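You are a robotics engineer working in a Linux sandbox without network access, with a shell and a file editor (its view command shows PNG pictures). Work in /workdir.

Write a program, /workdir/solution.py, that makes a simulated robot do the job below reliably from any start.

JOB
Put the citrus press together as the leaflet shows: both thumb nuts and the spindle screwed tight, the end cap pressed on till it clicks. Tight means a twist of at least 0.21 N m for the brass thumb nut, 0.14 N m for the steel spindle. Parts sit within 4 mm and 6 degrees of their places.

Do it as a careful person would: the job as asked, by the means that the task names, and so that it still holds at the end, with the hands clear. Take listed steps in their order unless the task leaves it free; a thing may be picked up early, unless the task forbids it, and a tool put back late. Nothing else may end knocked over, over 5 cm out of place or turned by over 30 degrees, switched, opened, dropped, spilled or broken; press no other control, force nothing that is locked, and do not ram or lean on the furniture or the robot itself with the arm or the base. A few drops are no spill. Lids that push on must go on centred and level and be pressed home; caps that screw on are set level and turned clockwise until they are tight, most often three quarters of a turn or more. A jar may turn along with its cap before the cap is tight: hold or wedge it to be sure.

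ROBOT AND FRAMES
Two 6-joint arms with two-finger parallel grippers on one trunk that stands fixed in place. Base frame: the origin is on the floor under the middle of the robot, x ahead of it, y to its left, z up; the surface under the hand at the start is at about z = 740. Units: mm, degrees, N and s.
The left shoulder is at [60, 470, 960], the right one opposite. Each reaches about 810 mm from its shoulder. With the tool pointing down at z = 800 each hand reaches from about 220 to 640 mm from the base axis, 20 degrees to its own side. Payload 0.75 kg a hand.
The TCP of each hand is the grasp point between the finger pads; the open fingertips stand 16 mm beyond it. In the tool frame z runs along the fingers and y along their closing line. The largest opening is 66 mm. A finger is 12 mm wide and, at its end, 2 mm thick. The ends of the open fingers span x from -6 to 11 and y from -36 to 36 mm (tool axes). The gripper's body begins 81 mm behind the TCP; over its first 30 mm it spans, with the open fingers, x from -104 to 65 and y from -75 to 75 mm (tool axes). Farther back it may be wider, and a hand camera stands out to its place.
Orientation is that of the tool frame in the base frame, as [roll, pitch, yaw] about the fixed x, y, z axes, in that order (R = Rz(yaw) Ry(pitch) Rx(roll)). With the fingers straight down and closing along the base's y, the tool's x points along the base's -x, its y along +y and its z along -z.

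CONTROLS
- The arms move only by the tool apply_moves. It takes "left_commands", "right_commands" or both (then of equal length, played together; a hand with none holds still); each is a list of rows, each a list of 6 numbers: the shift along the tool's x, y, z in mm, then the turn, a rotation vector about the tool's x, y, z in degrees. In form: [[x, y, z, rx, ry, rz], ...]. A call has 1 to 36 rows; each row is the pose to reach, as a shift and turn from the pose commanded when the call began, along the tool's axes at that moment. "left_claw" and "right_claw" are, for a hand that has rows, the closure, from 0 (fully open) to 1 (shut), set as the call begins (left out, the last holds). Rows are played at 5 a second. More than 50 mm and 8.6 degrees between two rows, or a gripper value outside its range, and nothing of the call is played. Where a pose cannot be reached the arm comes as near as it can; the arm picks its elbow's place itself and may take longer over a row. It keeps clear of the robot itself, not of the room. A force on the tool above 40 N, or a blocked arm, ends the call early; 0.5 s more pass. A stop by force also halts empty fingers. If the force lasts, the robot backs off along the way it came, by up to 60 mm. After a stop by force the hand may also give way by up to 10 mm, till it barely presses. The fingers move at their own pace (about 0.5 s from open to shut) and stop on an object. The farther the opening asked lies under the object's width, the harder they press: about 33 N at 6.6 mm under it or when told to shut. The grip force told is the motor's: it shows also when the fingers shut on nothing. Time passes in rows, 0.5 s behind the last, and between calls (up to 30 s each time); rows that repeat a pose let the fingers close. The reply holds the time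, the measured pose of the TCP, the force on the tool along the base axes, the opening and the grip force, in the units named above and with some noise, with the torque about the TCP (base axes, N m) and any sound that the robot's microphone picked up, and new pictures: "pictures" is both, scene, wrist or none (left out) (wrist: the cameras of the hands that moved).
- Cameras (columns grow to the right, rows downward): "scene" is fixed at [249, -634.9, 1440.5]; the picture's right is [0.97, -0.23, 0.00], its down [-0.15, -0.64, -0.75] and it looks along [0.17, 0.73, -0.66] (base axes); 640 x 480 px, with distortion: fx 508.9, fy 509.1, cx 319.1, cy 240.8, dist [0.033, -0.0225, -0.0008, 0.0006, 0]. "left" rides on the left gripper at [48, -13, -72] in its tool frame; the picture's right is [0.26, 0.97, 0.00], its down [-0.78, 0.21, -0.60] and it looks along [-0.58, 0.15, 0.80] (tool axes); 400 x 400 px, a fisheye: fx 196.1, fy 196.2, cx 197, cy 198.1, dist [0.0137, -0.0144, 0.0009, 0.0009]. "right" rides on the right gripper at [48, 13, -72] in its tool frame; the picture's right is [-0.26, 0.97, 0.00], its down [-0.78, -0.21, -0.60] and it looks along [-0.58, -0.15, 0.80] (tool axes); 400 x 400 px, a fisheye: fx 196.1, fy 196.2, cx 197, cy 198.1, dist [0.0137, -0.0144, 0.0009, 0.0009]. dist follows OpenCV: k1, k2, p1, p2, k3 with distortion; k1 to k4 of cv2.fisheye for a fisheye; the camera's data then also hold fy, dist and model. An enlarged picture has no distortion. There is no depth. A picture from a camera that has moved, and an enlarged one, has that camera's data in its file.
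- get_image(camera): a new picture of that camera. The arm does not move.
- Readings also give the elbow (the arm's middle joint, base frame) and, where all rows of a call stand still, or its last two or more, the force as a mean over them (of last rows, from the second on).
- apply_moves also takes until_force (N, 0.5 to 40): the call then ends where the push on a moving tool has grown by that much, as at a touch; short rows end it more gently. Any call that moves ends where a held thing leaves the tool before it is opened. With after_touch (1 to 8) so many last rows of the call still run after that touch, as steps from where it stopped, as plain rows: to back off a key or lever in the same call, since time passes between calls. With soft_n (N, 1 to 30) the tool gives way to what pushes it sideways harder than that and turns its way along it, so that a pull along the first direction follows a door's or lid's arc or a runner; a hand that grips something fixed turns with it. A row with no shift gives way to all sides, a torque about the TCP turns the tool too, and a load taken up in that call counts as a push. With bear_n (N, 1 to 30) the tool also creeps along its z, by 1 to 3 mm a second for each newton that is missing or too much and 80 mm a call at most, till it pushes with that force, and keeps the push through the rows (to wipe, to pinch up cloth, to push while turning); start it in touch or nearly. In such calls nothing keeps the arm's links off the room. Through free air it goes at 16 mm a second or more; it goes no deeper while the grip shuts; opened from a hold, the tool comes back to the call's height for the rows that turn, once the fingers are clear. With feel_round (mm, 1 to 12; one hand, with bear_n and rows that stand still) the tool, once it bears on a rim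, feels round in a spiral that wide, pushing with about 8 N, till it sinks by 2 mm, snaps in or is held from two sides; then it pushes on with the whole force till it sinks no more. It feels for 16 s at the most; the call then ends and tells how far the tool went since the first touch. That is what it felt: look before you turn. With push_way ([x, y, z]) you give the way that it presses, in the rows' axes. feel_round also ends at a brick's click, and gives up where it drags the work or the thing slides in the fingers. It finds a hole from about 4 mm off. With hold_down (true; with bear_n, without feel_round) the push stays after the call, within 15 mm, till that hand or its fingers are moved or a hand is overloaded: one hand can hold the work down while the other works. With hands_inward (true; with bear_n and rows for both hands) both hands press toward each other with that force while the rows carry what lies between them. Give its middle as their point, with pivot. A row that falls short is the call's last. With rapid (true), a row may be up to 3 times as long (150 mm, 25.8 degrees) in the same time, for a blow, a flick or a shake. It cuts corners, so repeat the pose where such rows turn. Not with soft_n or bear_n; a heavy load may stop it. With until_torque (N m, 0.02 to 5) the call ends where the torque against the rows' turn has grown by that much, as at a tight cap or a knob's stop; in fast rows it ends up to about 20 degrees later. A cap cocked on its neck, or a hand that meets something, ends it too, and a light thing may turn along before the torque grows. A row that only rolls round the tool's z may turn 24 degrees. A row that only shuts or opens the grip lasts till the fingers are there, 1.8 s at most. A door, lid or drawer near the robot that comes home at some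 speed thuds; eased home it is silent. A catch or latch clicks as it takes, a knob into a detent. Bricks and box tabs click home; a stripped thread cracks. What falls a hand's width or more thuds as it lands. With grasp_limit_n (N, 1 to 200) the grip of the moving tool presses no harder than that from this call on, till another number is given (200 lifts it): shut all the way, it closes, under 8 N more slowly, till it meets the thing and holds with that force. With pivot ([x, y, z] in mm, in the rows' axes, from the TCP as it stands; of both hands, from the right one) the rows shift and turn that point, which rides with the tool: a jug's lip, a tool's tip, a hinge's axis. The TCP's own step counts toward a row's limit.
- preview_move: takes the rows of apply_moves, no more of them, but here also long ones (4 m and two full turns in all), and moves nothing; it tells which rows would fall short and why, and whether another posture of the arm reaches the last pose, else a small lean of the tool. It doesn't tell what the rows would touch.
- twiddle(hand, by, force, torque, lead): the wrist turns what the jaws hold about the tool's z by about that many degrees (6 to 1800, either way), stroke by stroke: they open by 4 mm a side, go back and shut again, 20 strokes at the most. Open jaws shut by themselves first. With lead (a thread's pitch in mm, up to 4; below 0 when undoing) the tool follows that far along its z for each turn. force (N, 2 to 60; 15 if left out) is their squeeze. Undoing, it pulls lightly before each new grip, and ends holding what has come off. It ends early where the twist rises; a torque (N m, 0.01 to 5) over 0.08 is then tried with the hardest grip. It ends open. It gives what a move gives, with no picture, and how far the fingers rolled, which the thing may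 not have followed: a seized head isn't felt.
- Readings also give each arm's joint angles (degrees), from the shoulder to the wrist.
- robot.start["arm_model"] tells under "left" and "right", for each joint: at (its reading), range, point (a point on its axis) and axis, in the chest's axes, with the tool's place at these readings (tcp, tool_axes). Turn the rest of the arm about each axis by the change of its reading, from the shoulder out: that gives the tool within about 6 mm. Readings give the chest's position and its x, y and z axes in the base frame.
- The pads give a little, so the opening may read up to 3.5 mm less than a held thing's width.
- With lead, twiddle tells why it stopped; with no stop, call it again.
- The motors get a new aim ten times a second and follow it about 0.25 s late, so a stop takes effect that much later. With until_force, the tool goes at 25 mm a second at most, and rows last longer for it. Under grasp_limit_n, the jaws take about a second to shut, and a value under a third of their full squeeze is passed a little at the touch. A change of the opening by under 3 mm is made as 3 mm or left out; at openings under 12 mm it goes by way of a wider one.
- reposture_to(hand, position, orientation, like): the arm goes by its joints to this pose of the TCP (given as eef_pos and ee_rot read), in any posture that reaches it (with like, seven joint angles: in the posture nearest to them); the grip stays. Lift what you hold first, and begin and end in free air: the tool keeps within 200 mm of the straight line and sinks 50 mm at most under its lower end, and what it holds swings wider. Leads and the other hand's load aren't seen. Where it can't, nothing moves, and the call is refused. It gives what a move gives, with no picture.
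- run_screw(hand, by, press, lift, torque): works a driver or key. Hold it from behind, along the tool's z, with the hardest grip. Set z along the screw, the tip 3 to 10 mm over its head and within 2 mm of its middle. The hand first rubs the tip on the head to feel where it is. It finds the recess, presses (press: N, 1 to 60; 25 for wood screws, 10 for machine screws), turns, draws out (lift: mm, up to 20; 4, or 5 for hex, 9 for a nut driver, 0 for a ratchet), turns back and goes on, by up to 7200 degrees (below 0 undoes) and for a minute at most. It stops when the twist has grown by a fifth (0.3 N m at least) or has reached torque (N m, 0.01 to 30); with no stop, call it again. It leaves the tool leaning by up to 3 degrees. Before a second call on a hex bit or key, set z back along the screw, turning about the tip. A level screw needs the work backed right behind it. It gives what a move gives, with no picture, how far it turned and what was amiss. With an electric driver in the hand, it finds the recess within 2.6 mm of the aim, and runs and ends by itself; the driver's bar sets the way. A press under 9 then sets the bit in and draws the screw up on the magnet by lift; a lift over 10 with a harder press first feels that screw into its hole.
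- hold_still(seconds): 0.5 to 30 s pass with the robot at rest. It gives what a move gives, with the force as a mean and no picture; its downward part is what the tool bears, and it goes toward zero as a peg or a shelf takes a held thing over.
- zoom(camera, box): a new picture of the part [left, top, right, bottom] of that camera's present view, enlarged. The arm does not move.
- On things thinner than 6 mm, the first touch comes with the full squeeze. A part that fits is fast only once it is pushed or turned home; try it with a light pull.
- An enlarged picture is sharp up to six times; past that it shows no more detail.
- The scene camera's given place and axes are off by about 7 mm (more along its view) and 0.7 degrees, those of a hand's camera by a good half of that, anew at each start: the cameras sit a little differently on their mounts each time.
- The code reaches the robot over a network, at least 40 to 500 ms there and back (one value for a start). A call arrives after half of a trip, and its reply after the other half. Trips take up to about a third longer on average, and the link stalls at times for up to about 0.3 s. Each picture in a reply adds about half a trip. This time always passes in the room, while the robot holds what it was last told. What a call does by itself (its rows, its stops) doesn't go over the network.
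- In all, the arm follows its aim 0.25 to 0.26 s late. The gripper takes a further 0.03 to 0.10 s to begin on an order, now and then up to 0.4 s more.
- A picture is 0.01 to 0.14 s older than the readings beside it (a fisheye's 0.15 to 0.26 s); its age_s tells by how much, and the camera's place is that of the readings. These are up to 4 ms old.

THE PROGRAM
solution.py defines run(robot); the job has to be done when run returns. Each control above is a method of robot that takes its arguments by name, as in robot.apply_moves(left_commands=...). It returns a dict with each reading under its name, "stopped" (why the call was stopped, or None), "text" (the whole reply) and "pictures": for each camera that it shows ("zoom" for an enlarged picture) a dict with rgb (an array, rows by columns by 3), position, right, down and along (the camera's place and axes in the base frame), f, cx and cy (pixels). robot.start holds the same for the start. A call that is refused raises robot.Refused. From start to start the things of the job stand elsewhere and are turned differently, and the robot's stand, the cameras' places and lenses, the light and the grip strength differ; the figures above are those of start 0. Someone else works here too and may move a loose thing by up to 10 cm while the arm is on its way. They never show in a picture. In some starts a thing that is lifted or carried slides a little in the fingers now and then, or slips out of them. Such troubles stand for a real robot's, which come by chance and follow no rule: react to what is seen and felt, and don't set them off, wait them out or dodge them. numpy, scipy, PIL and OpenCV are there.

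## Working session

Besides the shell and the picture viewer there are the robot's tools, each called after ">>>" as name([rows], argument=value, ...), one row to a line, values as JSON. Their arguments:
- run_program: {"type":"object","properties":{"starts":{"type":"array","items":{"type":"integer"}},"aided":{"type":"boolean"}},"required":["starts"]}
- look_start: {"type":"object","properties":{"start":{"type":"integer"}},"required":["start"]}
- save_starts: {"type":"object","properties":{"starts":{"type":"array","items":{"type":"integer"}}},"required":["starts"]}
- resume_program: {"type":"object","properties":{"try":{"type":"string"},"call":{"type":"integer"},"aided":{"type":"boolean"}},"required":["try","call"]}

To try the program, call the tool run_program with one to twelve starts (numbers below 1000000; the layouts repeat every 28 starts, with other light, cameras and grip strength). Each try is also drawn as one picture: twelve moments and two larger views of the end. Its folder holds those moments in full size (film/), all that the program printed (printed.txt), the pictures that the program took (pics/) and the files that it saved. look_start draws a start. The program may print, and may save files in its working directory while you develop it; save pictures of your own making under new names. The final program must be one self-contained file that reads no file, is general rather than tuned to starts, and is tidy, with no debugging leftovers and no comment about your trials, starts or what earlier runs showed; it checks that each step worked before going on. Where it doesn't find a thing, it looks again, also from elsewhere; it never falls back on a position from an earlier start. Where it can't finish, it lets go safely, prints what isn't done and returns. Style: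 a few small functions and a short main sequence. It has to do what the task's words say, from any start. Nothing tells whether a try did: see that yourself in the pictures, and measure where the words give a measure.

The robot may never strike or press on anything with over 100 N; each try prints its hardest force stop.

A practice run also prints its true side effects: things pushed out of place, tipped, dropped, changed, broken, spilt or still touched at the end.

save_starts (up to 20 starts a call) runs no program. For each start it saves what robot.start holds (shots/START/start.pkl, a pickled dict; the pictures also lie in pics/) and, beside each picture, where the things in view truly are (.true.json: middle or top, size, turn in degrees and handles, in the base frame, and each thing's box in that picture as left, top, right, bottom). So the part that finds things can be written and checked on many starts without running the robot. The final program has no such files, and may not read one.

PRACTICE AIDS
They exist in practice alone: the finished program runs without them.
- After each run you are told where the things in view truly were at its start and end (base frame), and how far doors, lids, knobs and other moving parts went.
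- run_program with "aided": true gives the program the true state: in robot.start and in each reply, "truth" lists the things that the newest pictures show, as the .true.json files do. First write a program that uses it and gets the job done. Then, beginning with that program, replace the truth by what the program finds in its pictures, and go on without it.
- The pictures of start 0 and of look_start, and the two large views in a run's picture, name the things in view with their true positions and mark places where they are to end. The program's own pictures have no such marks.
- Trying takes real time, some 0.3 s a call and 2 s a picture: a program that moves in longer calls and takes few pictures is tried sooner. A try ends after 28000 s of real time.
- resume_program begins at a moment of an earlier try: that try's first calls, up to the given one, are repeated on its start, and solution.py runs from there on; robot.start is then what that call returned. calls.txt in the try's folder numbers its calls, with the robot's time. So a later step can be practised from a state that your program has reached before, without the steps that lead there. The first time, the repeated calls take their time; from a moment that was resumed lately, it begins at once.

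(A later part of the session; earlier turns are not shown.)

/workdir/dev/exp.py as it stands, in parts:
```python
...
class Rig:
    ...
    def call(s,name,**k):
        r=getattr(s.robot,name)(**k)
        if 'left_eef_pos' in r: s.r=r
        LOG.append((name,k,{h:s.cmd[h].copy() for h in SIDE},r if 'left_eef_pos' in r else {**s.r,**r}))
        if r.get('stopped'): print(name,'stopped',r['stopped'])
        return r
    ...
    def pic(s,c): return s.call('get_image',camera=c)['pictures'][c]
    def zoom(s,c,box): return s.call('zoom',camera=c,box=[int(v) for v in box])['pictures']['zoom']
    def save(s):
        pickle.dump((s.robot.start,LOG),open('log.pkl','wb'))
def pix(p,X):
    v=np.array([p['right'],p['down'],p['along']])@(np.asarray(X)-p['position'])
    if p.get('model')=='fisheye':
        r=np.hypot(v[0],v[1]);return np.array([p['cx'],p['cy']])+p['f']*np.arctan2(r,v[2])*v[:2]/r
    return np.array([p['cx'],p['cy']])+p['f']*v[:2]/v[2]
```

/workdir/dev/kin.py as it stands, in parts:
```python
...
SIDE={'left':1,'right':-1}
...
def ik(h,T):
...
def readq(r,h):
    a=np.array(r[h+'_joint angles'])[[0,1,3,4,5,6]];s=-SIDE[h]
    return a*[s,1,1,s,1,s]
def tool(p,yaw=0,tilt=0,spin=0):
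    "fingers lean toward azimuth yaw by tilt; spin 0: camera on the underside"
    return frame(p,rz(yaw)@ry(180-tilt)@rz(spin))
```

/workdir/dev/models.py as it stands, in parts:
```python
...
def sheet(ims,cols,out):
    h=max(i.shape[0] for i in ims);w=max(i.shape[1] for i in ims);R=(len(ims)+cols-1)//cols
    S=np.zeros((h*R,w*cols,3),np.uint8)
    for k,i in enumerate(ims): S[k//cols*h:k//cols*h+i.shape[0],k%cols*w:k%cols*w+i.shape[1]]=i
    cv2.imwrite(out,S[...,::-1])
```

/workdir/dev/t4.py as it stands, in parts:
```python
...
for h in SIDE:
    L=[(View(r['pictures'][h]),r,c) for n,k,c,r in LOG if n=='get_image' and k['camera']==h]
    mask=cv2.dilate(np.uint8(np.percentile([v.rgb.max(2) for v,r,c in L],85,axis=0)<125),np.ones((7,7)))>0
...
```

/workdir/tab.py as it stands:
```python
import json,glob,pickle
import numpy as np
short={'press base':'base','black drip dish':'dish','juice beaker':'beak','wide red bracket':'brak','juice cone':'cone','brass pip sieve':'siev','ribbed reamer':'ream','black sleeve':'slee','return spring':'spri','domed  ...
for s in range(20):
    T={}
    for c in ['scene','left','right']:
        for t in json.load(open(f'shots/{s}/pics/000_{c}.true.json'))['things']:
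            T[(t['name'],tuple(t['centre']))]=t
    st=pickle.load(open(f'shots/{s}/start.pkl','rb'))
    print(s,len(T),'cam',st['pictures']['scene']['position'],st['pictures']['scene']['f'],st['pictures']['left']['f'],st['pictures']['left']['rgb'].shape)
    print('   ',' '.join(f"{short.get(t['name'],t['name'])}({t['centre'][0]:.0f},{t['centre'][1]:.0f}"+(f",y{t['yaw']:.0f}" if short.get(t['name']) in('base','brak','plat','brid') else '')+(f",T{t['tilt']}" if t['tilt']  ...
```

View /workdir/start0/pics/000_scene.png

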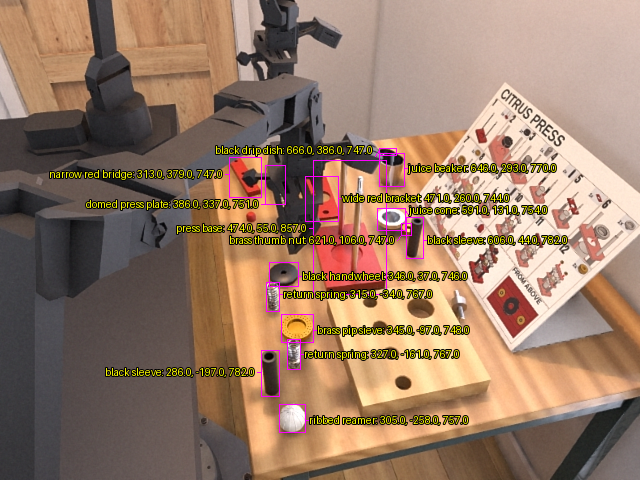

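```bash
cd /workdir; ls v runs/005_start1/pics | head -120; python3 tab.py | head -60; cat dev/t5.py | head -60
```

```text
runs/005_start1/pics:
000_left.json
000_left.png
000_right.json
000_right.png
000_scene.json
000_scene.png
005_zoom.json
005_zoom.png
006_zoom.json
006_zoom.png
007_zoom.json
007_zoom.png
008_zoom.json
008_zoom.png
009_zoom.json
009_zoom.png
010_zoom.json
010_zoom.png
011_zoom.json
011_zoom.png
012_zoom.json
012_zoom.png
013_zoom.json
013_zoom.png
014_zoom.json
014_zoom.png
015_zoom.json
015_zoom.png
016_zoom.json
016_zoom.png
017_zoom.json
017_zoom.png
018_zoom.json
018_zoom.png
019_zoom.json
019_zoom.png
020_zoom.json
020_zoom.png
021_zoom.json
021_zoom.png
026_left.json
026_left.png
027_zoom.json
027_zoom.png
033_left.json
033_left.png
034_zoom.json
034_zoom.png
039_right.json
039_right.png
040_zoom.json
040_zoom.png
045_right.json
045_right.png
046_zoom.json
046_zoom.png
050_right.json
050_right.png
051_zoom.json
051_zoom.png
056_right.json
056_right.png
057_zoom.json
057_zoom.png
062_left.json
062_left.png
063_zoom.json
063_zoom.png
068_left.json
068_left.png
069_zoom.json
069_zoom.png
073_left.json
073_left.png
074_zoom.json
074_zoom.png

v:
a.png
b.png
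c.png
cal1.pkl
poses0.pkl
poses1.pkl
0 16 cam [ 249.  -634.9 1440.5] 508.9 196.1 (400, 400, 3)
    base(474,55,y87) dish(666,386) beak(646,293) brak(471,260,y88) cone(591,131) siev(345,-97) ream(305,-258) slee(286,-197) spri(327,-161) slee(606,44) spri(315,-34) plat(386,337,y-90) brid(313,379,y101) whee(346,37) nut(621,106) nut(376,173)
1 16 cam [ 249.8  814.9 1405.1] 491.0 196.1 (400, 400, 3)
    base(449,123,y-88) dish(628,314) beak(708,296) brak(539,308,y-92) cone(352,-39) siev(295,-163) ream(314,-246) slee(642,-131) spri(519,-287) slee(548,-28) spri(385,-222) plat(381,322,y-88) brid(299,342,y-78) whee(336,193) nut(357,115) nut(546,162)
2 16 cam [ 175.4 -773.8 1461.4] 567.6 196.1 (400, 400, 3)
    base(533,0,y-169) dish(728,284) beak(652,179) brak(493,217,y-80) cone(376,-14) siev(325,-184) ream(352,-364) slee(629,-230) spri(286,-314) slee(336,-268) spri(391,-172) plat(388,186,y-83) brid(289,225,y-70) whee(430,-116) nut(294,7) nut(287,-84)
3 16 cam [-307.7  726.4 2261.1] 635.0 196.1 (400, 400, 3)
    base(599,124,y-161) dish(655,445) beak(745,404) brak(530,370,y-90) cone(325,-68,T4,F[738.0, 772.0]) siev(367,-88) ream(328,-203) slee(382,65) spri(446,87) slee(415,-229) spri(640,12) plat(439,348,y-83) brid(345,309,y-89) whee(438,205) nut(712,258) nut(604,329)
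4 16 cam [ 134.9  733.  1364.5] 511.5 196.1 (400, 400, 3)
    base(566,-73,y9) dish(692,280) beak(600,151) brak(480,220,y-90) cone(313,-208,F[756.0, 785.0]) siev(292,-205) ream(428,-111) slee(663,-321) spri(546,23) slee(639,-216) spri(275,-378) plat(388,236,y-101) brid(294,256,y75) whee(354,56) nut(384,-17) nut(438,94)
5 16 cam [ 228.3 -626.4 1571.8] 542.1 196.1 (400, 400, 3)
    base(483,-44,y-87) dish(612,225) beak(595,-20) brak(522,145,y97) cone(608,-125) siev(353,-89) ream(289,-262) slee(358,-402) spri(343,-322) slee(689,-133) spri(366,-168) plat(394,192,y-90) brid(274,137,y93) whee(303,0) nut(647,80) nut(381,29)
6 16 cam [-411.3  874.9 2156.4] 635.0 196.1 (400, 400, 3)
    base(455,92,y-98) dish(629,190) beak(662,416) brak(499,315,y-88) cone(368,-50) siev(299,65) ream(287,-20) slee(621,113) spri(601,47) slee(338,-257) spri(628,-30) plat(387,316,y-98) brid(270,282,y-87) whee(300,-136) nut(478,437) nut(294,133)
7 16 cam [ 140.5  722.6 1497.2] 527.5 196.1 (400, 400, 3)
    base(548,-44,y-141) dish(508,339) beak(628,247) brak(504,199,y103) cone(370,-361) siev(339,-167) ream(315,-293) slee(362,-9) spri(639,-330) slee(638,-211) spri(385,-69) plat(388,220,y-90) brid(304,184,y70) whee(303,-41) nut(332,45) nut(591,108)
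8 16 cam [ 247.6  718.  1349.2] 504.1 196.1 (400, 400, 3)
    base(480,-21,y-88) dish(636,261) beak(645,71) brak(504,268,y-111) cone(638,-267,T43,F[718.0, 792.0]) siev(336,-172) ream(367,-395) slee(614,-22) spri(336,-74) slee(552,-388) spri(624,-117) plat(377,183,y-85) brid(309,229,y-92) whee(287,16) nut(353,-26) nut(251,211)
9 16 cam [  77.3 -725.  1462.5] 516.5 196.1 (400, 400, 3)
    base(489,-74,y-89) dish(652,109) beak(622,19) brak(506,129,y-81) cone(334,-84) siev(351,-323) ream(310,-404) slee(625,-173) spri(645,-97) slee(294,-216) spri(344,-241) plat(377,162,y-75) brid(282,111,y98) whee(255,-110) nut(360,-177) nut(352,-10)
10 16 cam [ 315.1  687.6 1486.4] 503.3 196.1 (400, 400, 3)
    base(559,53,y168) dish(585,285) beak(585,182) brak(474,228,y-91) cone(596,-116) siev(466,-86) ream(296,-6) slee(398,-106) spri(410,-2) slee(656,-195) spri(321,-361) plat(393,267,y-88) brid(289,281,y-113) whee(319,-139) nut(415,63) nut(524,-131)
11 16 cam [ -351.7 -1802.7  2010.6] 635.0 196.1 (400, 400, 3)
    base(608,-78,y-92) dish(443,51) beak(483,-68) brak(554,216,y-126) cone(368,-412) siev(366,-239) ream(367,-309) slee(338,-134) spri(432,-308) slee(628,-278,F[745.0, 830.0]) spri(432,-206) plat(423,189,y-87) brid(358,168,y-91) whee(400,-449) nut(560,71) nut(445,-149)
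12 16 cam [  52.3 -721.  1379. ] 603.5 196.1 (400, 400, 3)
    base(452,31,y-96) dish(585,213) beak(339,128) brak(490,296,y-85) cone(322,-352) siev(270,-139) ream(271,-274) slee(546,15) spri(325,-110) slee(600,-230) spri(376,-92) plat(353,264,y-90) brid(272,199,y-92) whee(307,40) nut(336,-43) nut(485,166)
13 16 cam [ 349.6  714.4 1413.7] 475.7 196.1 (400, 400, 3)
    base(480,-20,y-90) dish(569,321) beak(607,-57) brak(569,202,y-170) cone(332,-157) siev(297,6) ream(355,-286) slee(496,-143) spri(638,-229) slee(283,-239) spri(637,-172) plat(412,200,y108) brid(312,156,y-102) whee(337,-380) nut(343,-114) nut(371,-16)
14 16 cam [  90.  -612.3 1947.8] 635.0 196.1 (400, 400, 3)
    base(500,97,y178) dish(645,324) beak(619,241) brak(504,354,y82) cone(304,10) siev(317,131) ream(365,-254) slee(309,-169) spri(352,-109) slee(660,-243) spri(308,-234) plat(377,331,y-95) brid(296,371,y-92) whee(358,12) nut(527,-16) nut(526,202)
15 16 cam [ 152.2 -789.  1357. ] 578.2 196.1 (400, 400, 3)
    base(447,-7,y-98) dish(534,273) beak(532,163) brak(610,21,y116) cone(320,-213,F[749.0, 778.0]) siev(320,-216) ream(323,-128) slee(642,-240) spri(562,-109) slee(348,-353) spri(395,-359) plat(406,203,y-86) brid(327,227,y-101) whee(269,-24) nut(342,-45) nut(267,46)
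16 16 cam [ 269.2  779.7 1404.2] 540.8 196.1 (400, 400, 3)
    base(461,-34,y-90) dish(628,287) beak(585,-10) brak(534,222,y-91) cone(662,-284) siev(276,-176) ream(343,-364) slee(363,24) spri(646,-167) slee(567,-87) spri(373,-243) plat(394,155,y-99) brid(285,259,y-93) whee(338,-89) nut(537,90) nut(288,-21)
17 16 cam [ 160.9 1066.4 1700.6] 635.0 196.1 (400, 400, 3)
    base(480,75,y-89) dish(601,135) beak(641,286) brak(459,272,y-89) cone(649,-230,T42,F[722.0, 789.0]) siev(326,-132) ream(267,-272) slee(549,-111,F[745.0, 830.0]) spri(615,70) slee(646,7) spri(295,-67) plat(629,400,y-27) brid(310,339,y-65) whee(311,31) nut(319,136) nut(546,290)
18 16 cam [ 219.6 -839.8 1402.2] 560.7 196.1 (400, 400, 3)
    base(531,-34,y-179) dish(664,101) beak(503,263) brak(480,120,y-90) cone(631,-224) siev(326,-398) ream(331,-114) slee(660,-333) spri(364,-458) slee(284,-470) spri(362,-225) plat(396,165,y85) brid(312,176,y-103) whee(291,-252) nut(282,-46) nut(381,-89)
19 16 cam [ 122.6  746.5 1357.7] 496.5 196.1 (400, 400, 3)
    base(540,-32,y32) dish(479,365) beak(626,127) brak(503,202,y-110) cone(635,-220,T42,F[717.0, 794.0]) siev(324,-227) ream(280,-326) slee(288,-378) spri(283,-38) slee(741,-252) spri(358,-298) plat(334,310,y-40) brid(298,100,y116) whee(367,-121) nut(416,100) nut(620,246)
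exec(open(f'/workdir/dev/kin.py').read())
from scipy.optimize import least_squares
np.set_printoptions(precision=2,suppress=True,linewidth=200)
def grav(h,q):
    "rough gravity torque per joint (N m)"
    def U(q):
        R=ry(q[1]+OFF);z1=(R@[0,0,L1])[2];R=ry(q[1]+q[2]);z2=(R@[0,0,L2])[2];R=R@rz(q[3])@ry(q[4]);R2=R@rz(q[5])
        return 9.81e-3*(0.8*z1*.65+0.75*(z1+z2*.6)+1.0*(z1+z2+(R2@[-5,0,70])[2]))
    return np.array([-(U(q+.01*e)-U(q))/np.radians(.01) for e in np.eye(6)])
for S in (0,1):
  D=pickle.load(open(f'/workdir/v/poses{S}.pkl','rb'))
  for h in SIDE:
    d=[a for a in D if a['h']==h and a['good']>.55]
    for a in d: a['g']=grav(h,a['q']);a['L']=np.linalg.cholesky(inv(inv(a['H'])+np.diag([.3]*3+[.05]*3)**2)).T;a['m']=inv(a['read'])@a['camr']
    def tw(x): return frame(x[:3],rot(x[3:6]))
    def A(a,x): return fk(h,a['q']+x[6:12])@a['m']@tw(x)
    def B(a,x): return fk(h,a['q']+x[6:12]+x[12:18]*a['g'])@a['m']@tw(x)
    def C(a,x): return fk(h,a['q']+x[6:12]+x[12:18]*a['g']+x[18:24]*np.tanh(a['g']/.02))@a['m']@tw(x)
    def E(a,x):
        return frame(a['read'][:3,3]+rz(a['q'][0])@x[12:15],fk(h,a['q']+x[6:12])[:3,:3])@a['m']@tw(x)
    def F(a,x): return fk(h,a['q']+x[6:12]+x[12:18]*a['g']+x[18:24]*np.sign(ik(h,a['cmd'])-a['q']))@a['m']@tw(x)
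    for name,f,n in(('off',A,12),('flex',B,18),('lash',C,24),('dir',F,24),('rotTCP',E,15)):
        def err(a,x):
            T=inv(a['cam'])@f(a,x);return np.r_[T[:3,3],rvec(T[:3,:3])]
        r=least_squares(lambda x:np.concatenate([a['L']@err(a,x) for a in d]+[x/np.r_[[3]*3,[.5]*3,[3]*(n-6)]]),np.zeros(n),loss='soft_l1')
        e=np.array([err(a,r.x) for a in d])
        print(S,h,name,len(d),round(r.cost),'med',np.median(abs(e),0),'| cam',r.x[:6],'off',r.x[6:12],r.x[12:18],r.x[18:])
```

```bash
cd /workdir; python3 mont.py v/a.png 4 1 runs/005_start1/pics/0{27,34,40,46,51,57,63,69}_zoom.png runs/005_start1/pics/0{26,39,50,68}_{left,right}.png 2>&1 | tail -1; ls runs/005_start1/pics/0{26,39,50,68}_{left,right}.png 2>/dev/null; cat mont.py
```

```text
FileNotFoundError: [Errno 2] No such file or directory: 'runs/005_start1/pics/026_right.png'
runs/005_start1/pics/026_left.png
runs/005_start1/pics/039_right.png
runs/005_start1/pics/050_right.png
runs/005_start1/pics/068_left.png
import sys
from PIL import Image
def mont(files,out,cols=2,scale=1.0):
    ims=[Image.open(f).convert('RGB') for f in files]
    ims=[i.resize((int(i.width*scale),int(i.height*scale)),Image.LANCZOS) for i in ims]
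    w=max(i.width for i in ims);h=max(i.height for i in ims)
    rows=(len(ims)+cols-1)//cols
    M=Image.new('RGB',(w*cols,h*rows))
    for k,i in enumerate(ims): M.paste(i,((k%cols)*w,(k//cols)*h))
    M.save(out)
if __name__=='__main__':
    mont(sys.argv[4:],sys.argv[1],int(sys.argv[2]),float(sys.argv[3]))
```

```bash
cd /workdir; P=runs/005_start1/pics; python3 mont.py v/a.png 4 1 $P/0{27,34,40,46,51,57,63,69}_zoom.png $P/026_left.png $P/039_right.png $P/050_right.png $P/068_left.png; python3 mont.py v/b.png 3 0.8 runs/007_start1/pics/0{06,10,14}_zoom.png $P/0{05,06,07}_zoom.png
```

```text
(no output)
```

View /workdir/v/a.png

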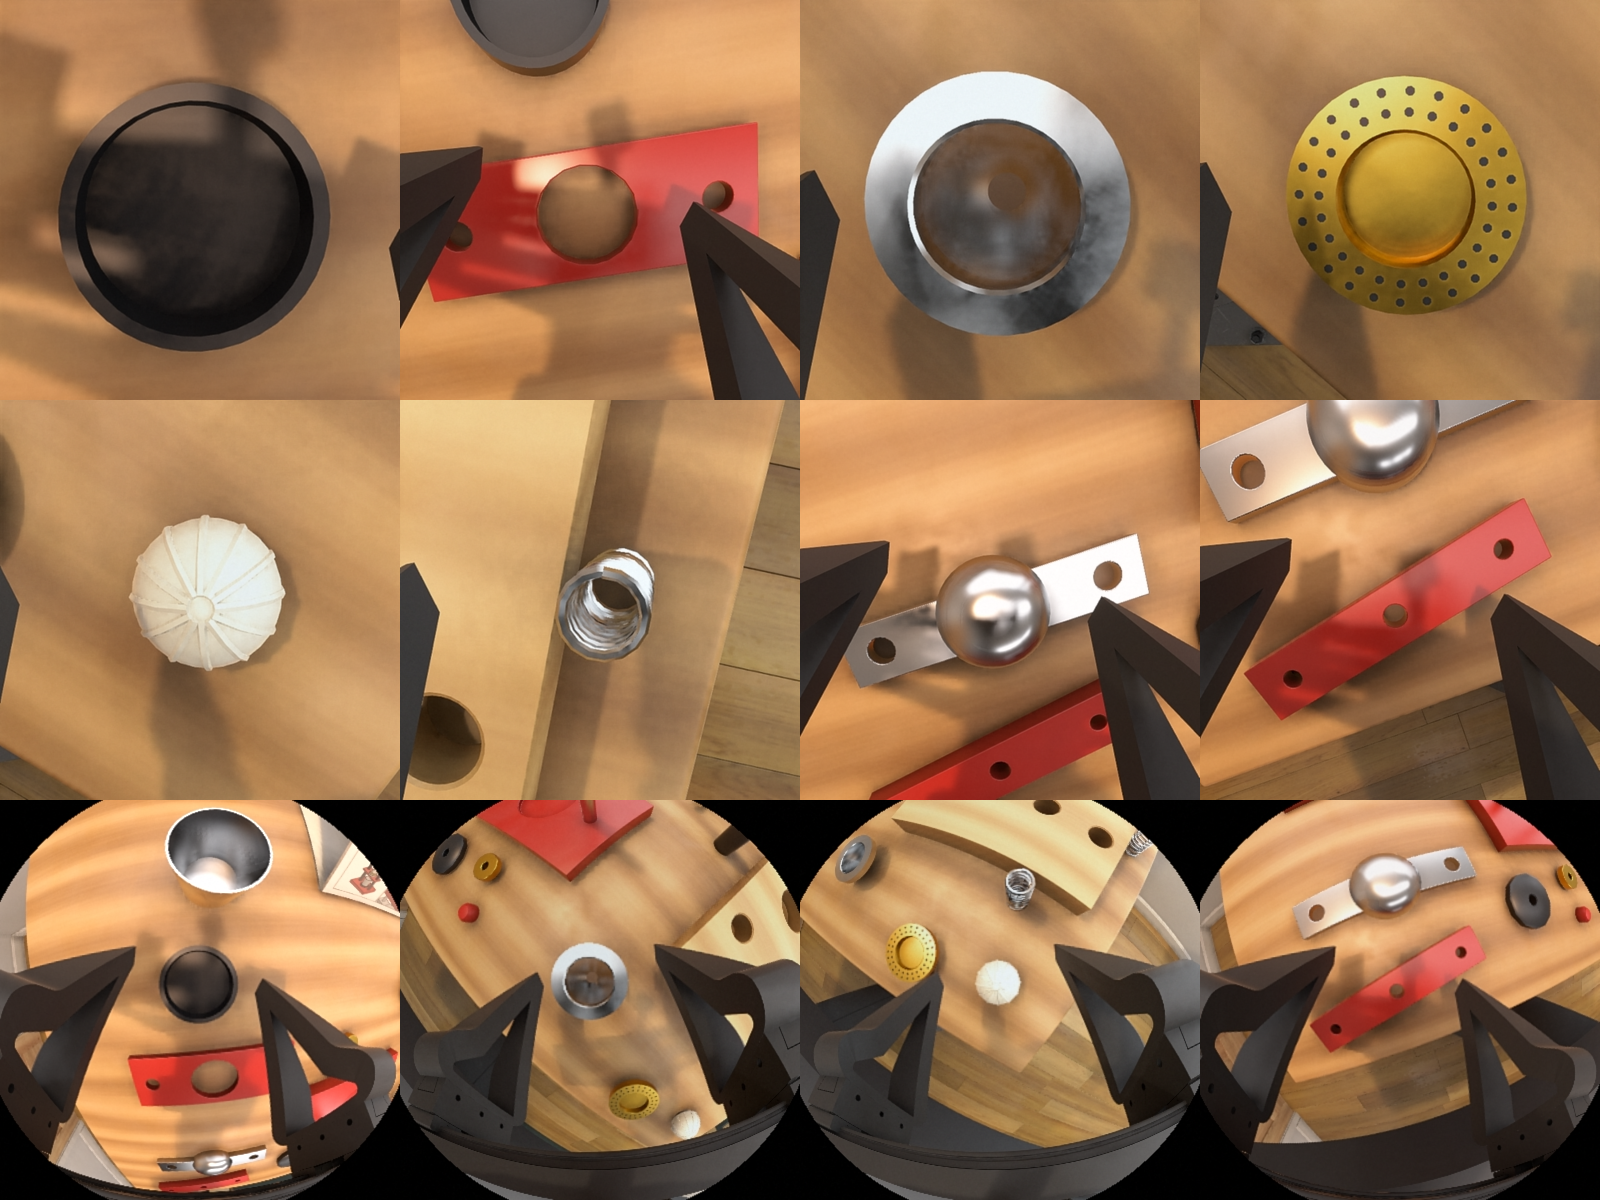

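View /workdir/v/b.png

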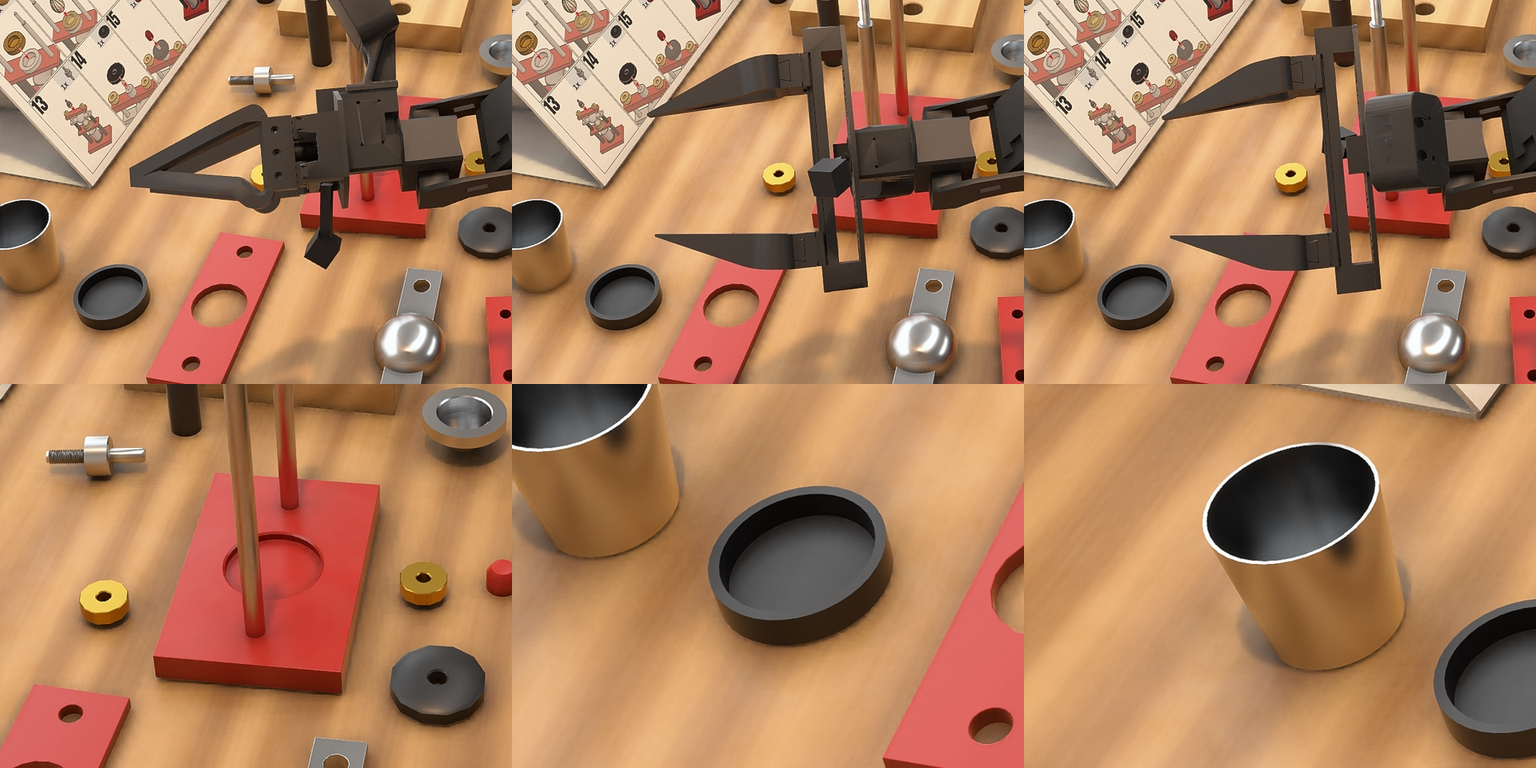

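```bash
cd /workdir; cat > /tmp/a.py <<'E'
import pickle,numpy as np
np.set_printoptions(precision=2,suppress=True,linewidth=200)
s,L=pickle.load(open('runs/005_start1/log.pkl','rb'))
print([k for k in s.keys()])
print({k:(v if k!='rgb' else v.shape) for k,v in s['pictures']['left'].items()})
n=0
for name,k,cmd,r in L:
    if name=='zoom':
        p=r['pictures']['zoom']
        if k['camera']!='scene' or n<3: print(k,p['f'],p.get('fy'),p['cx'],p['cy'],p['rgb'].shape,p['along'],r[k['camera']+'_eef_pos'] if k['camera']!='scene' else '')
        n+=1
print(L[-1][3]['text'][:600])
E
python3 /tmp/a.py; python3 mont.py v/a.png 4 0.62 shots/{0,1,2,3,4,5,6,7,8,9,10,11,12,13,14,17}/pics/000_scene.png
```

```text
['stopped', 'text', 'time_s', 'left_eef_pos', 'left_ee_rot', 'left_ft_force', 'left_ft_torque', 'left_finger_gap', 'left_grasp_force', 'left_joint angles', 'left_elbow', 'right_eef_pos', 'right_ee_rot', 'right_ft_force', 'right_ft_torque', 'right_finger_gap', 'right_grasp_force', 'right_joint angles', 'right_elbow', 'chest position', 'chest axes', 'truth', 'pictures', 'arm_model']
{'position': array([ 300.9,  216.2, 1102.4]), 'right': array([-0.25,  0.97,  0.01]), 'down': array([0.78, 0.2 , 0.59]), 'along': array([ 0.57,  0.16, -0.81]), 'f': 196.1, 'cx': 197.0, 'cy': 198.1, 'fy': 196.2, 'dist': array([ 0.01, -0.01,  0.  ,  0.  ]), 'model': 'fisheye', 'age_s': 0.203, 'rgb': (400, 400, 3)}
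{'camera': 'scene', 'box': [193, 217, 353, 337]} 1966.2 None 504.1 95.2 (480, 640, 3) [ 0.12 -0.78 -0.62] 
{'camera': 'scene', 'box': [96, 306, 196, 381]} 3149.3 None 1425.3 -416.3 (480, 640, 3) [ 0.12 -0.78 -0.62] 
{'camera': 'scene', 'box': [54, 284, 154, 359]} 3156.1 None 1695.0 -276.7 (480, 640, 3) [ 0.12 -0.78 -0.62] 
{'camera': 'left', 'box': [145, 126, 255, 236]} 663.4 None 188.2 264.6 (400, 400, 3) [-0.25 -0.1  -0.96] [635.6, 324.1, 810.8]
{'camera': 'left', 'box': [103, 84, 303, 284]} 311.9 None 184.9 233.9 (400, 400, 3) [-0.26 -0.08 -0.96] [548.2, 318.1, 800.2]
{'camera': 'right', 'box': [136, 127, 246, 237]} 663.4 None 222.8 261.0 (400, 400, 3) [-0.25 -0.08 -0.97] [365.8, -42.4, 820.1]
{'camera': 'right', 'box': [138, 129, 248, 239]} 665.6 None 215.2 253.3 (400, 400, 3) [-0.25 -0.07 -0.97] [307.9, -164.4, 811.6]
{'camera': 'right', 'box': [141, 131, 251, 241]} 667.8 None 203.6 245.8 (400, 400, 3) [-0.25 -0.02 -0.97] [327.5, -247.9, 826.4]
{'camera': 'right', 'box': [136, 129, 246, 239]} 664.8 None 222.9 253.5 (400, 400, 3) [-0.25  0.07 -0.97] [528.9, -297.7, 833.7]
{'camera': 'left', 'box': [100, 86, 300, 286]} 313.8 None 192.3 228.9 (400, 400, 3) [-0.25 -0.05 -0.97] [393.3, 329.4, 816.4]
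{'camera': 'left', 'box': [99, 87, 299, 287]} 314.8 None 194.8 226.5 (400, 400, 3) [-0.25 -0.04 -0.97] [312.7, 347.9, 816.0]
{'camera': 'left', 'box': [145, 126, 255, 236]} 663.4 None 188.2 264.6 (400, 400, 3) [-0.26  0.03 -0.97] [347.7, 198.9, 814.4]
time_s: 56.7
left_eef_pos: [346.7, 199.0, 866.4]
left_ee_rot: [179.6, -22.9, -44.7]
left_ft_force: [1.1, 0.0, -2.6]
left_ft_torque: [-0.08, -0.03, 0.03]
left_finger_gap: 66.1
left_grasp_force: 0.0
left_joint angles: [42.8, 6.6, 0.0, 125.4, 2.8, 25.0, 175.6]
left_elbow: [129.2, 405.8, 1250.9]
right_eef_pos: [529.6, -297.4, 883.5]
right_ee_rot: [-179.5, -23.1, 21.9]
right_ft_force: [1.2, 0.8, -1.5]
right_ft_torque: [-0.04, -0.01, 0.02]
right_finger_gap: 66.1
right_grasp_force: 0.0
right_joint angles: [19.6, 21.0, 0.0, 99.3, 2.3, 36.6, 176.0]
right_elbow: [214.1, -415.0, 1219.0]
left joints allow
```

View /workdir/v/a.png

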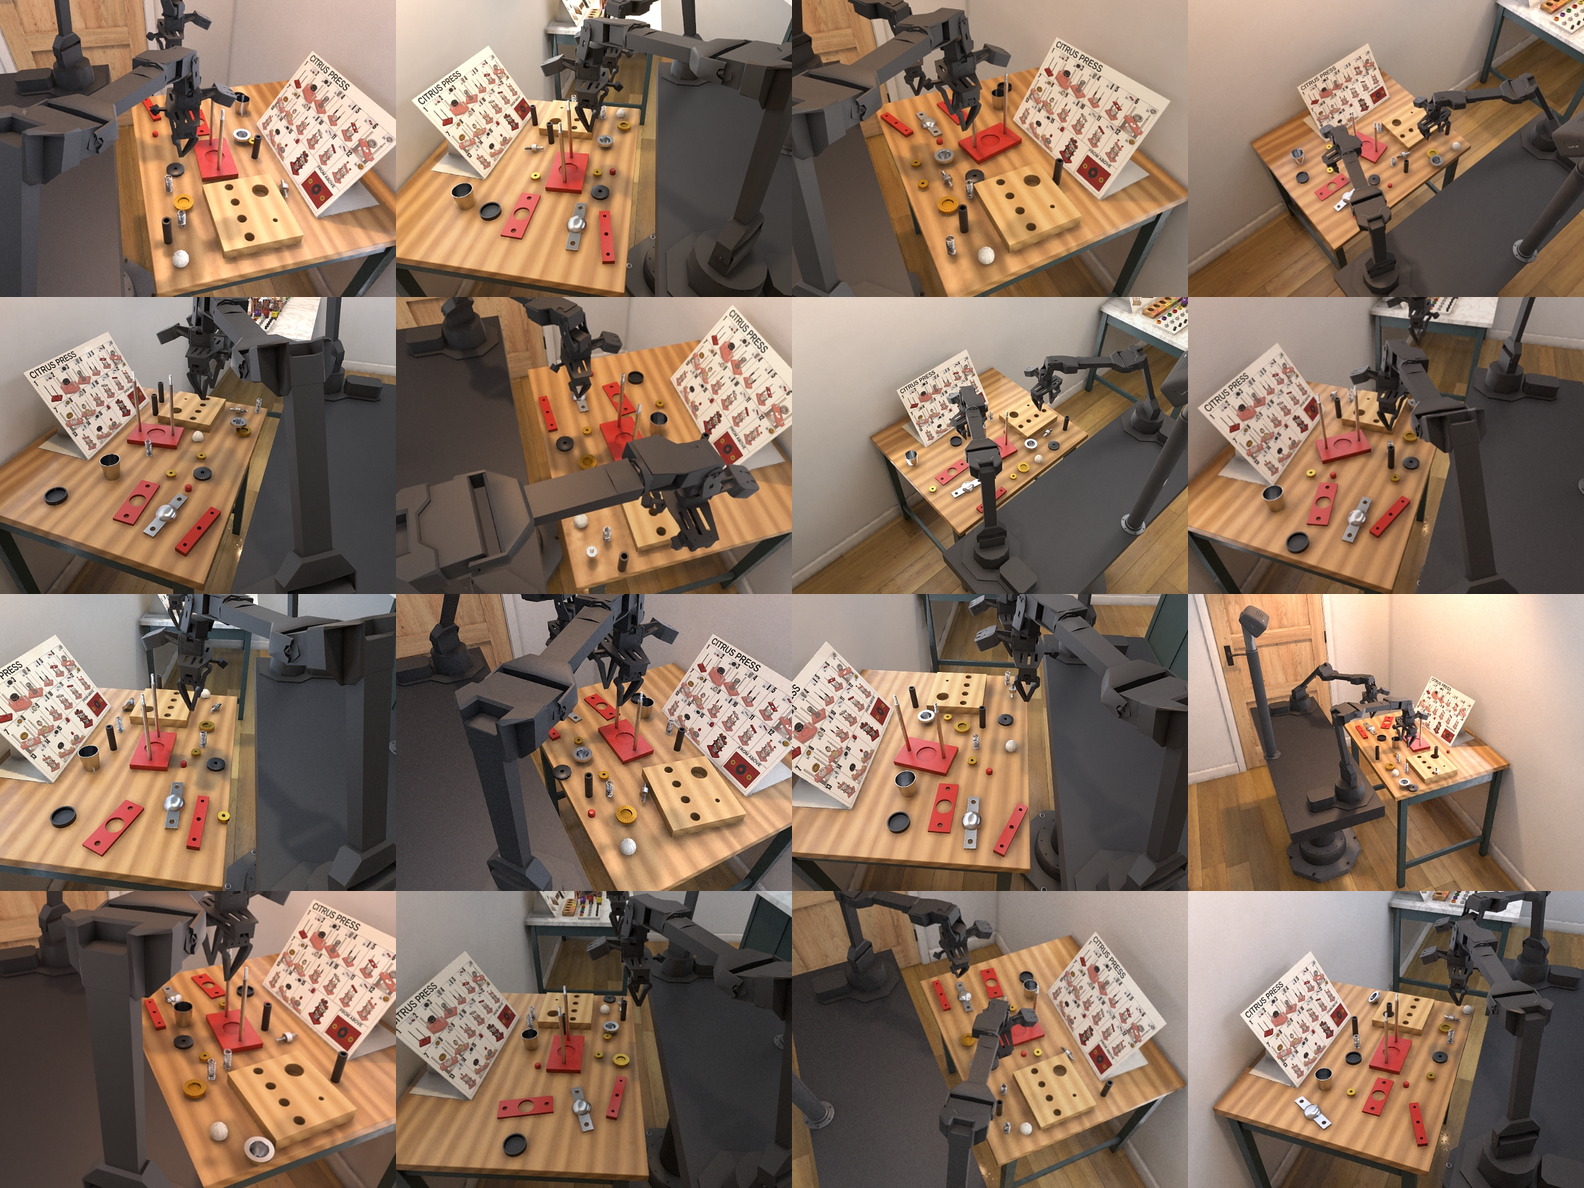

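```bash
cd /workdir
cat > dev/e5.py <<'E'
def aim(p,t,spin):
    d=np.array(t,float)-p
    return tool(p,np.degrees(np.arctan2(d[1],d[0])),np.degrees(np.arctan2(np.hypot(d[0],d[1]),-d[2])),spin)
def go(g,h,T):
    q=ik(h,T);s=-SIDE[h];a=q*[s,1,1,s,1,s];t=g.r['time_s'];q0=readq(g.r,h)
    g.cmd[h]=T
    try: g.call('reposture_to',hand=h,position=[float(v) for v in T[:3,3]],orientation=[float(v) for v in Rotation.from_matrix(T[:3,:3]).as_euler('xyz',degrees=True)],like=[float(v) for v in (*a[:2],0,*a[2:])])
    except g.robot.Refused as e: print('refused',h,q.round(),e);return
    if g.talk: print(h,'dq',abs(q-q0).max().round(),'dt',round(g.r['time_s']-t,1),'err',(readq(g.r,h)-q).round(1))
    g.call('hold_still',seconds=.5)
def basezoom(g,h,B):
    p=g.pic(h);u=pix(p,B+[0,0,70]);w=np.clip(196*190/np.linalg.norm(B-p['position']),40,120);u=np.clip(u,w,399-w)
    g.zoom(h,[*(u-w),*(u+w)])
def run(robot):
    g=Rig(robot);g.talk=False
    B=np.array([t for t in robot.start['truth'] if t['name']=='press base'][0]['centre'],float);B[2]=760
    park={h:aim((270,350*s,1080),(370,0,900),0) for h,s in SIDE.items()}
    g.talk=True
    for h in SIDE: go(g,h,park[h])
    g.talk=False
    p=g.pic('scene')
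    for x in(360,620):
        for y in(-350,-115,115,350):
            U=np.array([pix(p,(x+a,y+b,z)) for a in(-140,140) for b in(-130,130) for z in(740,790)]);a,b=np.clip(U.min(0),0,[639,479]),np.clip(U.max(0),0,[639,479])
            if min(b-a)>20: g.zoom('scene',[*a,*b])
    u=pix(p,B+[0,0,90]);w=p['f']*200/np.linalg.norm(B-p['position']);g.zoom('scene',[*np.maximum(u-[w,.75*w],0),*np.minimum(u+[w,.75*w],[639,479])])
    for h,s in SIDE.items():
        basezoom(g,h,B)
        for T in(tool((440,290*s,1065),-10*s,0,0),tool((470,90*s,1065),-30*s,15,0)):
            go(g,h,T);basezoom(g,h,B)
            for y in(20,110):
                for x in(45,135,225): g.zoom(h,[x,y,x+130,y+130])
        for p,off,spin in(((330,130,1070),(0,0,0),80),((380,260,1040),(-60,-100,0),170),((520,280,1050),(60,120,0),-70),((330,300,1050),(80,0,0),-20)):
            go(g,h,aim(np.array(p)*[1,s,1],B+np.array(off)*[1,s,1],spin*s));basezoom(g,h,B)
        g.talk=True;go(g,h,park[h]);g.talk=False
    g.save()
E
cat dev/kin.py dev/exp.py dev/e5.py > solution.py
python3 - <<'E'
exec(open('/workdir/solution.py').read())
for B in([450,120,760],[600,-80,760],[600,120,760],[450,-50,760]):
  B=np.array(B,float)
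  for h,s in list(SIDE.items())[:1]:
    print([ (ik(h,T).round().astype(int).tolist() if ik(h,T) is not None else None) for T in [aim((270,350*s,1080),(370,0,900),0),tool((440,290*s,1065),-10*s,0,0),tool((470,90*s,1065),-30*s,15,0)]+[aim(np.array(p)*[1,s,1],B+np.array(off)*[1,s,1],spin*s) for p,off,spin in(((330,130,1070),(0,0,0),80),((380,260,1040),(-60,-100,0),170),((520,280,1050),(60,120,0),-70),((330,300,1050),(80,0,0),-20))]])
E
```

```text
[[18, -35, 139, -64, 86, 103], [-25, 12, 73, 0, 95, -15], [-44, 35, 38, 4, 92, -14], [-59, 6, 84, 18, 78, 24], [-14, -5, 109, -42, 69, -103], [-19, 30, 50, -8, 100, 13], [-25, -32, 132, -18, 40, 6]]
[[18, -35, 139, -64, 86, 103], [-25, 12, 73, 0, 95, -15], [-44, 35, 38, 4, 92, -14], [-58, -11, 113, 27, 35, 43], [-11, -13, 127, -69, 52, -92], [-10, 8, 92, -40, 55, -4], [-15, -36, 143, -62, 32, 55]]
[[18, -35, 139, -64, 86, 103], [-25, 12, 73, 0, 95, -15], [-44, 35, 38, 4, 92, -14], [-67, 1, 96, 40, 68, 4], [-21, -17, 123, -40, 41, -131], [-24, 10, 84, 4, 60, -79], [-37, -37, 140, 19, 25, -43]]
[[18, -35, 139, -64, 86, 103], [-25, 12, 73, 0, 95, -15], [-44, 35, 38, 4, 92, -14], [-50, -7, 103, -5, 49, 88], [-8, -4, 115, -60, 70, -87], [-9, 23, 68, -36, 86, 15], [-9, -30, 136, -57, 50, 61]]
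```

>>> run_program(starts=[3,8], aided=true)

```text
start 3: the program ran to its end; ended at 65 s after 94 calls; force stops 0; side effects: none; picture: runs/008_start3/film.png
truly, at the start (base frame, mm): press base middle [599.0, 124.0, 857.0], turned -161.0 degrees; black drip dish middle [655.0, 445.0, 747.0], turned -11.0 degrees; juice beaker middle [745.0, 404.0, 770.0], turned 118.0 degrees; wide red bracket middle [530.0, 370.0, 744.0], turned -90.0 degrees; juice cone middle [325.0, -68.0, 755.0], turned 119.0 degrees; brass pip sieve middle [367.0, -88.0, 748.0], turned -107.0 degrees; ribbed reamer middle [328.0, -203.0, 757.0], turned -19.0 degrees; black sleeve middle [382.0, 65.0, 782.0], turned -179.0 degrees; return spring middle [446.0, 87.0, 767.0], turned 122.0 degrees; black sleeve middle [415.0, -229.0, 782.0], turned -162.0 degrees; return spring middle [640.0, 12.0, 767.0], turned 116.0 degrees; domed press plate middle [439.0, 348.0, 751.0], turned -83.0 degrees; narrow red bridge middle [345.0, 309.0, 747.0], turned -89.0 degrees; black handwheel middle [438.0, 205.0, 746.0], turned 40.0 degrees; brass thumb nut middle [712.0, 258.0, 747.0], turned -66.0 degrees; brass thumb nut middle [604.0, 329.0, 747.0], turned -162.0 degrees
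truly, at the end (base frame, mm): press base middle [599.0, 124.0, 857.0], turned -161.0 degrees; black drip dish middle [655.0, 445.0, 747.0], turned -11.0 degrees; juice beaker middle [745.0, 404.0, 770.0], turned 118.0 degrees; wide red bracket middle [530.0, 370.0, 744.0], turned -90.0 degrees; juice cone middle [325.0, -68.0, 755.0], turned 119.0 degrees; brass pip sieve middle [367.0, -88.0, 748.0], turned -107.0 degrees; ribbed reamer middle [328.0, -203.0, 757.0], turned -19.0 degrees; black sleeve middle [382.0, 65.0, 782.0], turned -179.0 degrees; return spring middle [446.0, 87.0, 767.0], turned 122.0 degrees; black sleeve middle [415.0, -229.0, 782.0], turned -162.0 degrees; return spring middle [640.0, 12.0, 767.0], turned 116.0 degrees; domed press plate middle [439.0, 348.0, 751.0], turned -83.0 degrees; narrow red bridge middle [345.0, 309.0, 747.0], turned -89.0 degrees; black handwheel middle [438.0, 205.0, 746.0], turned 40.0 degrees; brass thumb nut middle [712.0, 258.0, 747.0], turned -66.0 degrees; brass thumb nut middle [604.0, 329.0, 747.0], turned -162.0 degrees
left dq 122.0 dt 2.4 err [-0.3  0.6 -0.1  0.7  0.2 -0.1]
right dq 159.0 dt 2.8 err [ 0.4  0.4 -0.2 -0.7 -0.1  0.5]
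left dq 148.0 dt 3.1 err [-0.4 -0.   0.9  0.6 -0.4 -0.6]
right dq 49.0 dt 2.2 err [ 0.4  0.2  0.9 -0.4 -0.6  0.5]

start 8: the program ran to its end; ended at 112 s after 94 calls; force stops 0; side effects: none; picture: runs/008_start8/film.png
truly, at the start (base frame, mm): press base middle [480.0, -21.0, 857.0], turned -88.0 degrees; black drip dish middle [636.0, 261.0, 747.0], turned -155.0 degrees; juice beaker middle [645.0, 71.0, 770.0], turned 163.0 degrees; wide red bracket middle [504.0, 268.0, 744.0], turned -111.0 degrees; juice cone middle [638.0, -267.0, 755.0], turned 66.0 degrees; brass pip sieve middle [336.0, -172.0, 748.0], turned 152.0 degrees; ribbed reamer middle [367.0, -395.0, 757.0], turned 77.0 degrees; black sleeve middle [614.0, -22.0, 782.0], turned -153.0 degrees; return spring middle [336.0, -74.0, 767.0], turned 143.0 degrees; black sleeve middle [552.0, -388.0, 782.0], turned -52.0 degrees; return spring middle [624.0, -117.0, 767.0], turned -5.0 degrees; domed press plate middle [377.0, 183.0, 751.0], turned -85.0 degrees; narrow red bridge middle [309.0, 229.0, 747.0], turned -92.0 degrees; black handwheel middle [287.0, 16.0, 746.0], turned -176.0 degrees; brass thumb nut middle [353.0, -26.0, 747.0], turned 99.0 degrees; brass thumb nut middle [251.0, 211.0, 747.0], turned -23.0 degrees
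truly, at the end (base frame, mm): press base middle [480.0, -21.0, 857.0], turned -88.0 degrees; black drip dish middle [636.0, 261.0, 747.0], turned -155.0 degrees; juice beaker middle [645.0, 71.0, 770.0], turned 163.0 degrees; wide red bracket middle [504.0, 268.0, 744.0], turned -111.0 degrees; juice cone middle [638.0, -267.0, 755.0], turned 66.0 degrees; brass pip sieve middle [336.0, -172.0, 748.0], turned 152.0 degrees; ribbed reamer middle [367.0, -395.0, 757.0], turned 77.0 degrees; black sleeve middle [614.0, -22.0, 782.0], turned -153.0 degrees; return spring middle [336.0, -74.0, 767.0], turned 143.0 degrees; black sleeve middle [552.0, -388.0, 782.0], turned -52.0 degrees; return spring middle [624.0, -117.0, 767.0], turned -5.0 degrees; domed press plate middle [377.0, 183.0, 751.0], turned -85.0 degrees; narrow red bridge middle [309.0, 229.0, 747.0], turned -92.0 degrees; black handwheel middle [287.0, 16.0, 746.0], turned -176.0 degrees; brass thumb nut middle [353.0, -26.0, 747.0], turned 99.0 degrees; brass thumb nut middle [251.0, 211.0, 747.0], turned -23.0 degrees
left dq 156.0 dt 3.0 err [-0.3  0.4 -0.   0.6  0.1 -0.3]
right dq 121.0 dt 2.8 err [ 0.5  0.6 -0.1 -0.8 -0.1  0.4]
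left dq 53.0 dt 3.6 err [-0.4  0.5 -0.   0.7 -0.7 -0.3]
right dq 64.0 dt 3.5 err [ 0.2  0.7 -0.  -0.6 -0.3 -0.1]
```

```bash
cd /workdir; ls -la runs/008_start8/log.pkl; du -sh runs; df -h . | tail -1; cat > /tmp/a.py <<'E'
import pickle,numpy as np,cv2
exec(open('dev/kin.py').read());exec(open('dev/vis.py').read());exec(open('dev/models.py').read())
s,L=pickle.load(open('runs/008_start8/log.pkl','rb'))
ims=[];n=0
for name,k,cmd,r in L:
    if name in('zoom','get_image'):
        p=list(r['pictures'].values())[0];n+=1
        if 1<n<28: 
            if name=='zoom' and (n<4 or 14<n<21): print(k,p['f'],p['cx'],p['cy'],p['rgb'].shape,repr(p['along']))
        if n in(1,2,4,7,10,11,12,13,14,15,16,17,18,19,20,21): 
            im=p['rgb'];f=400/max(im.shape[:2]);ims.append(cv2.resize(im,None,fx=f,fy=f))
sheet(ims,4,'v/a.png')
E
python3 /tmp/a.py
```

```text
-rw-r--r-- 1 agent agent 36424065 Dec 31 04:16 runs/008_start8/log.pkl
310M	runs
/dev/vda        252G  1.8G   80G   3% /
{'camera': 'scene', 'box': [273, 136, 404, 216]} 2465.6 225.3 556.1 (480, 640, 3) array([ 0.1274, -0.7965, -0.5911])
{'camera': 'scene', 'box': [243, 180, 401, 286]} 2043.8 308.2 271.4 (480, 640, 3) array([ 0.1274, -0.7965, -0.5911])
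{'camera': 'left', 'box': [45, 20, 175, 150]} 197.1 422.5 422.5 (400, 400, 3) array([ 0.5792,  0.052 , -0.8136])
{'camera': 'left', 'box': [135, 20, 265, 150]} 359.3 190.5 489.7 (400, 400, 3) array([ 0.5793,  0.052 , -0.8135])
{'camera': 'left', 'box': [225, 20, 355, 150]} 200.2 -29.5 429.1 (400, 400, 3) array([ 0.5793,  0.052 , -0.8134])
{'camera': 'left', 'box': [45, 110, 175, 240]} 415.4 446.8 272.4 (400, 400, 3) array([ 0.5794,  0.052 , -0.8134])
{'camera': 'left', 'box': [135, 110, 265, 240]} 541.5 189.7 274.7 (400, 400, 3) array([ 0.5793,  0.0556, -0.8132])
{'camera': 'left', 'box': [225, 110, 355, 240]} 398.6 -57.7 271.5 (400, 400, 3) array([ 0.5795,  0.0556, -0.8131])
```

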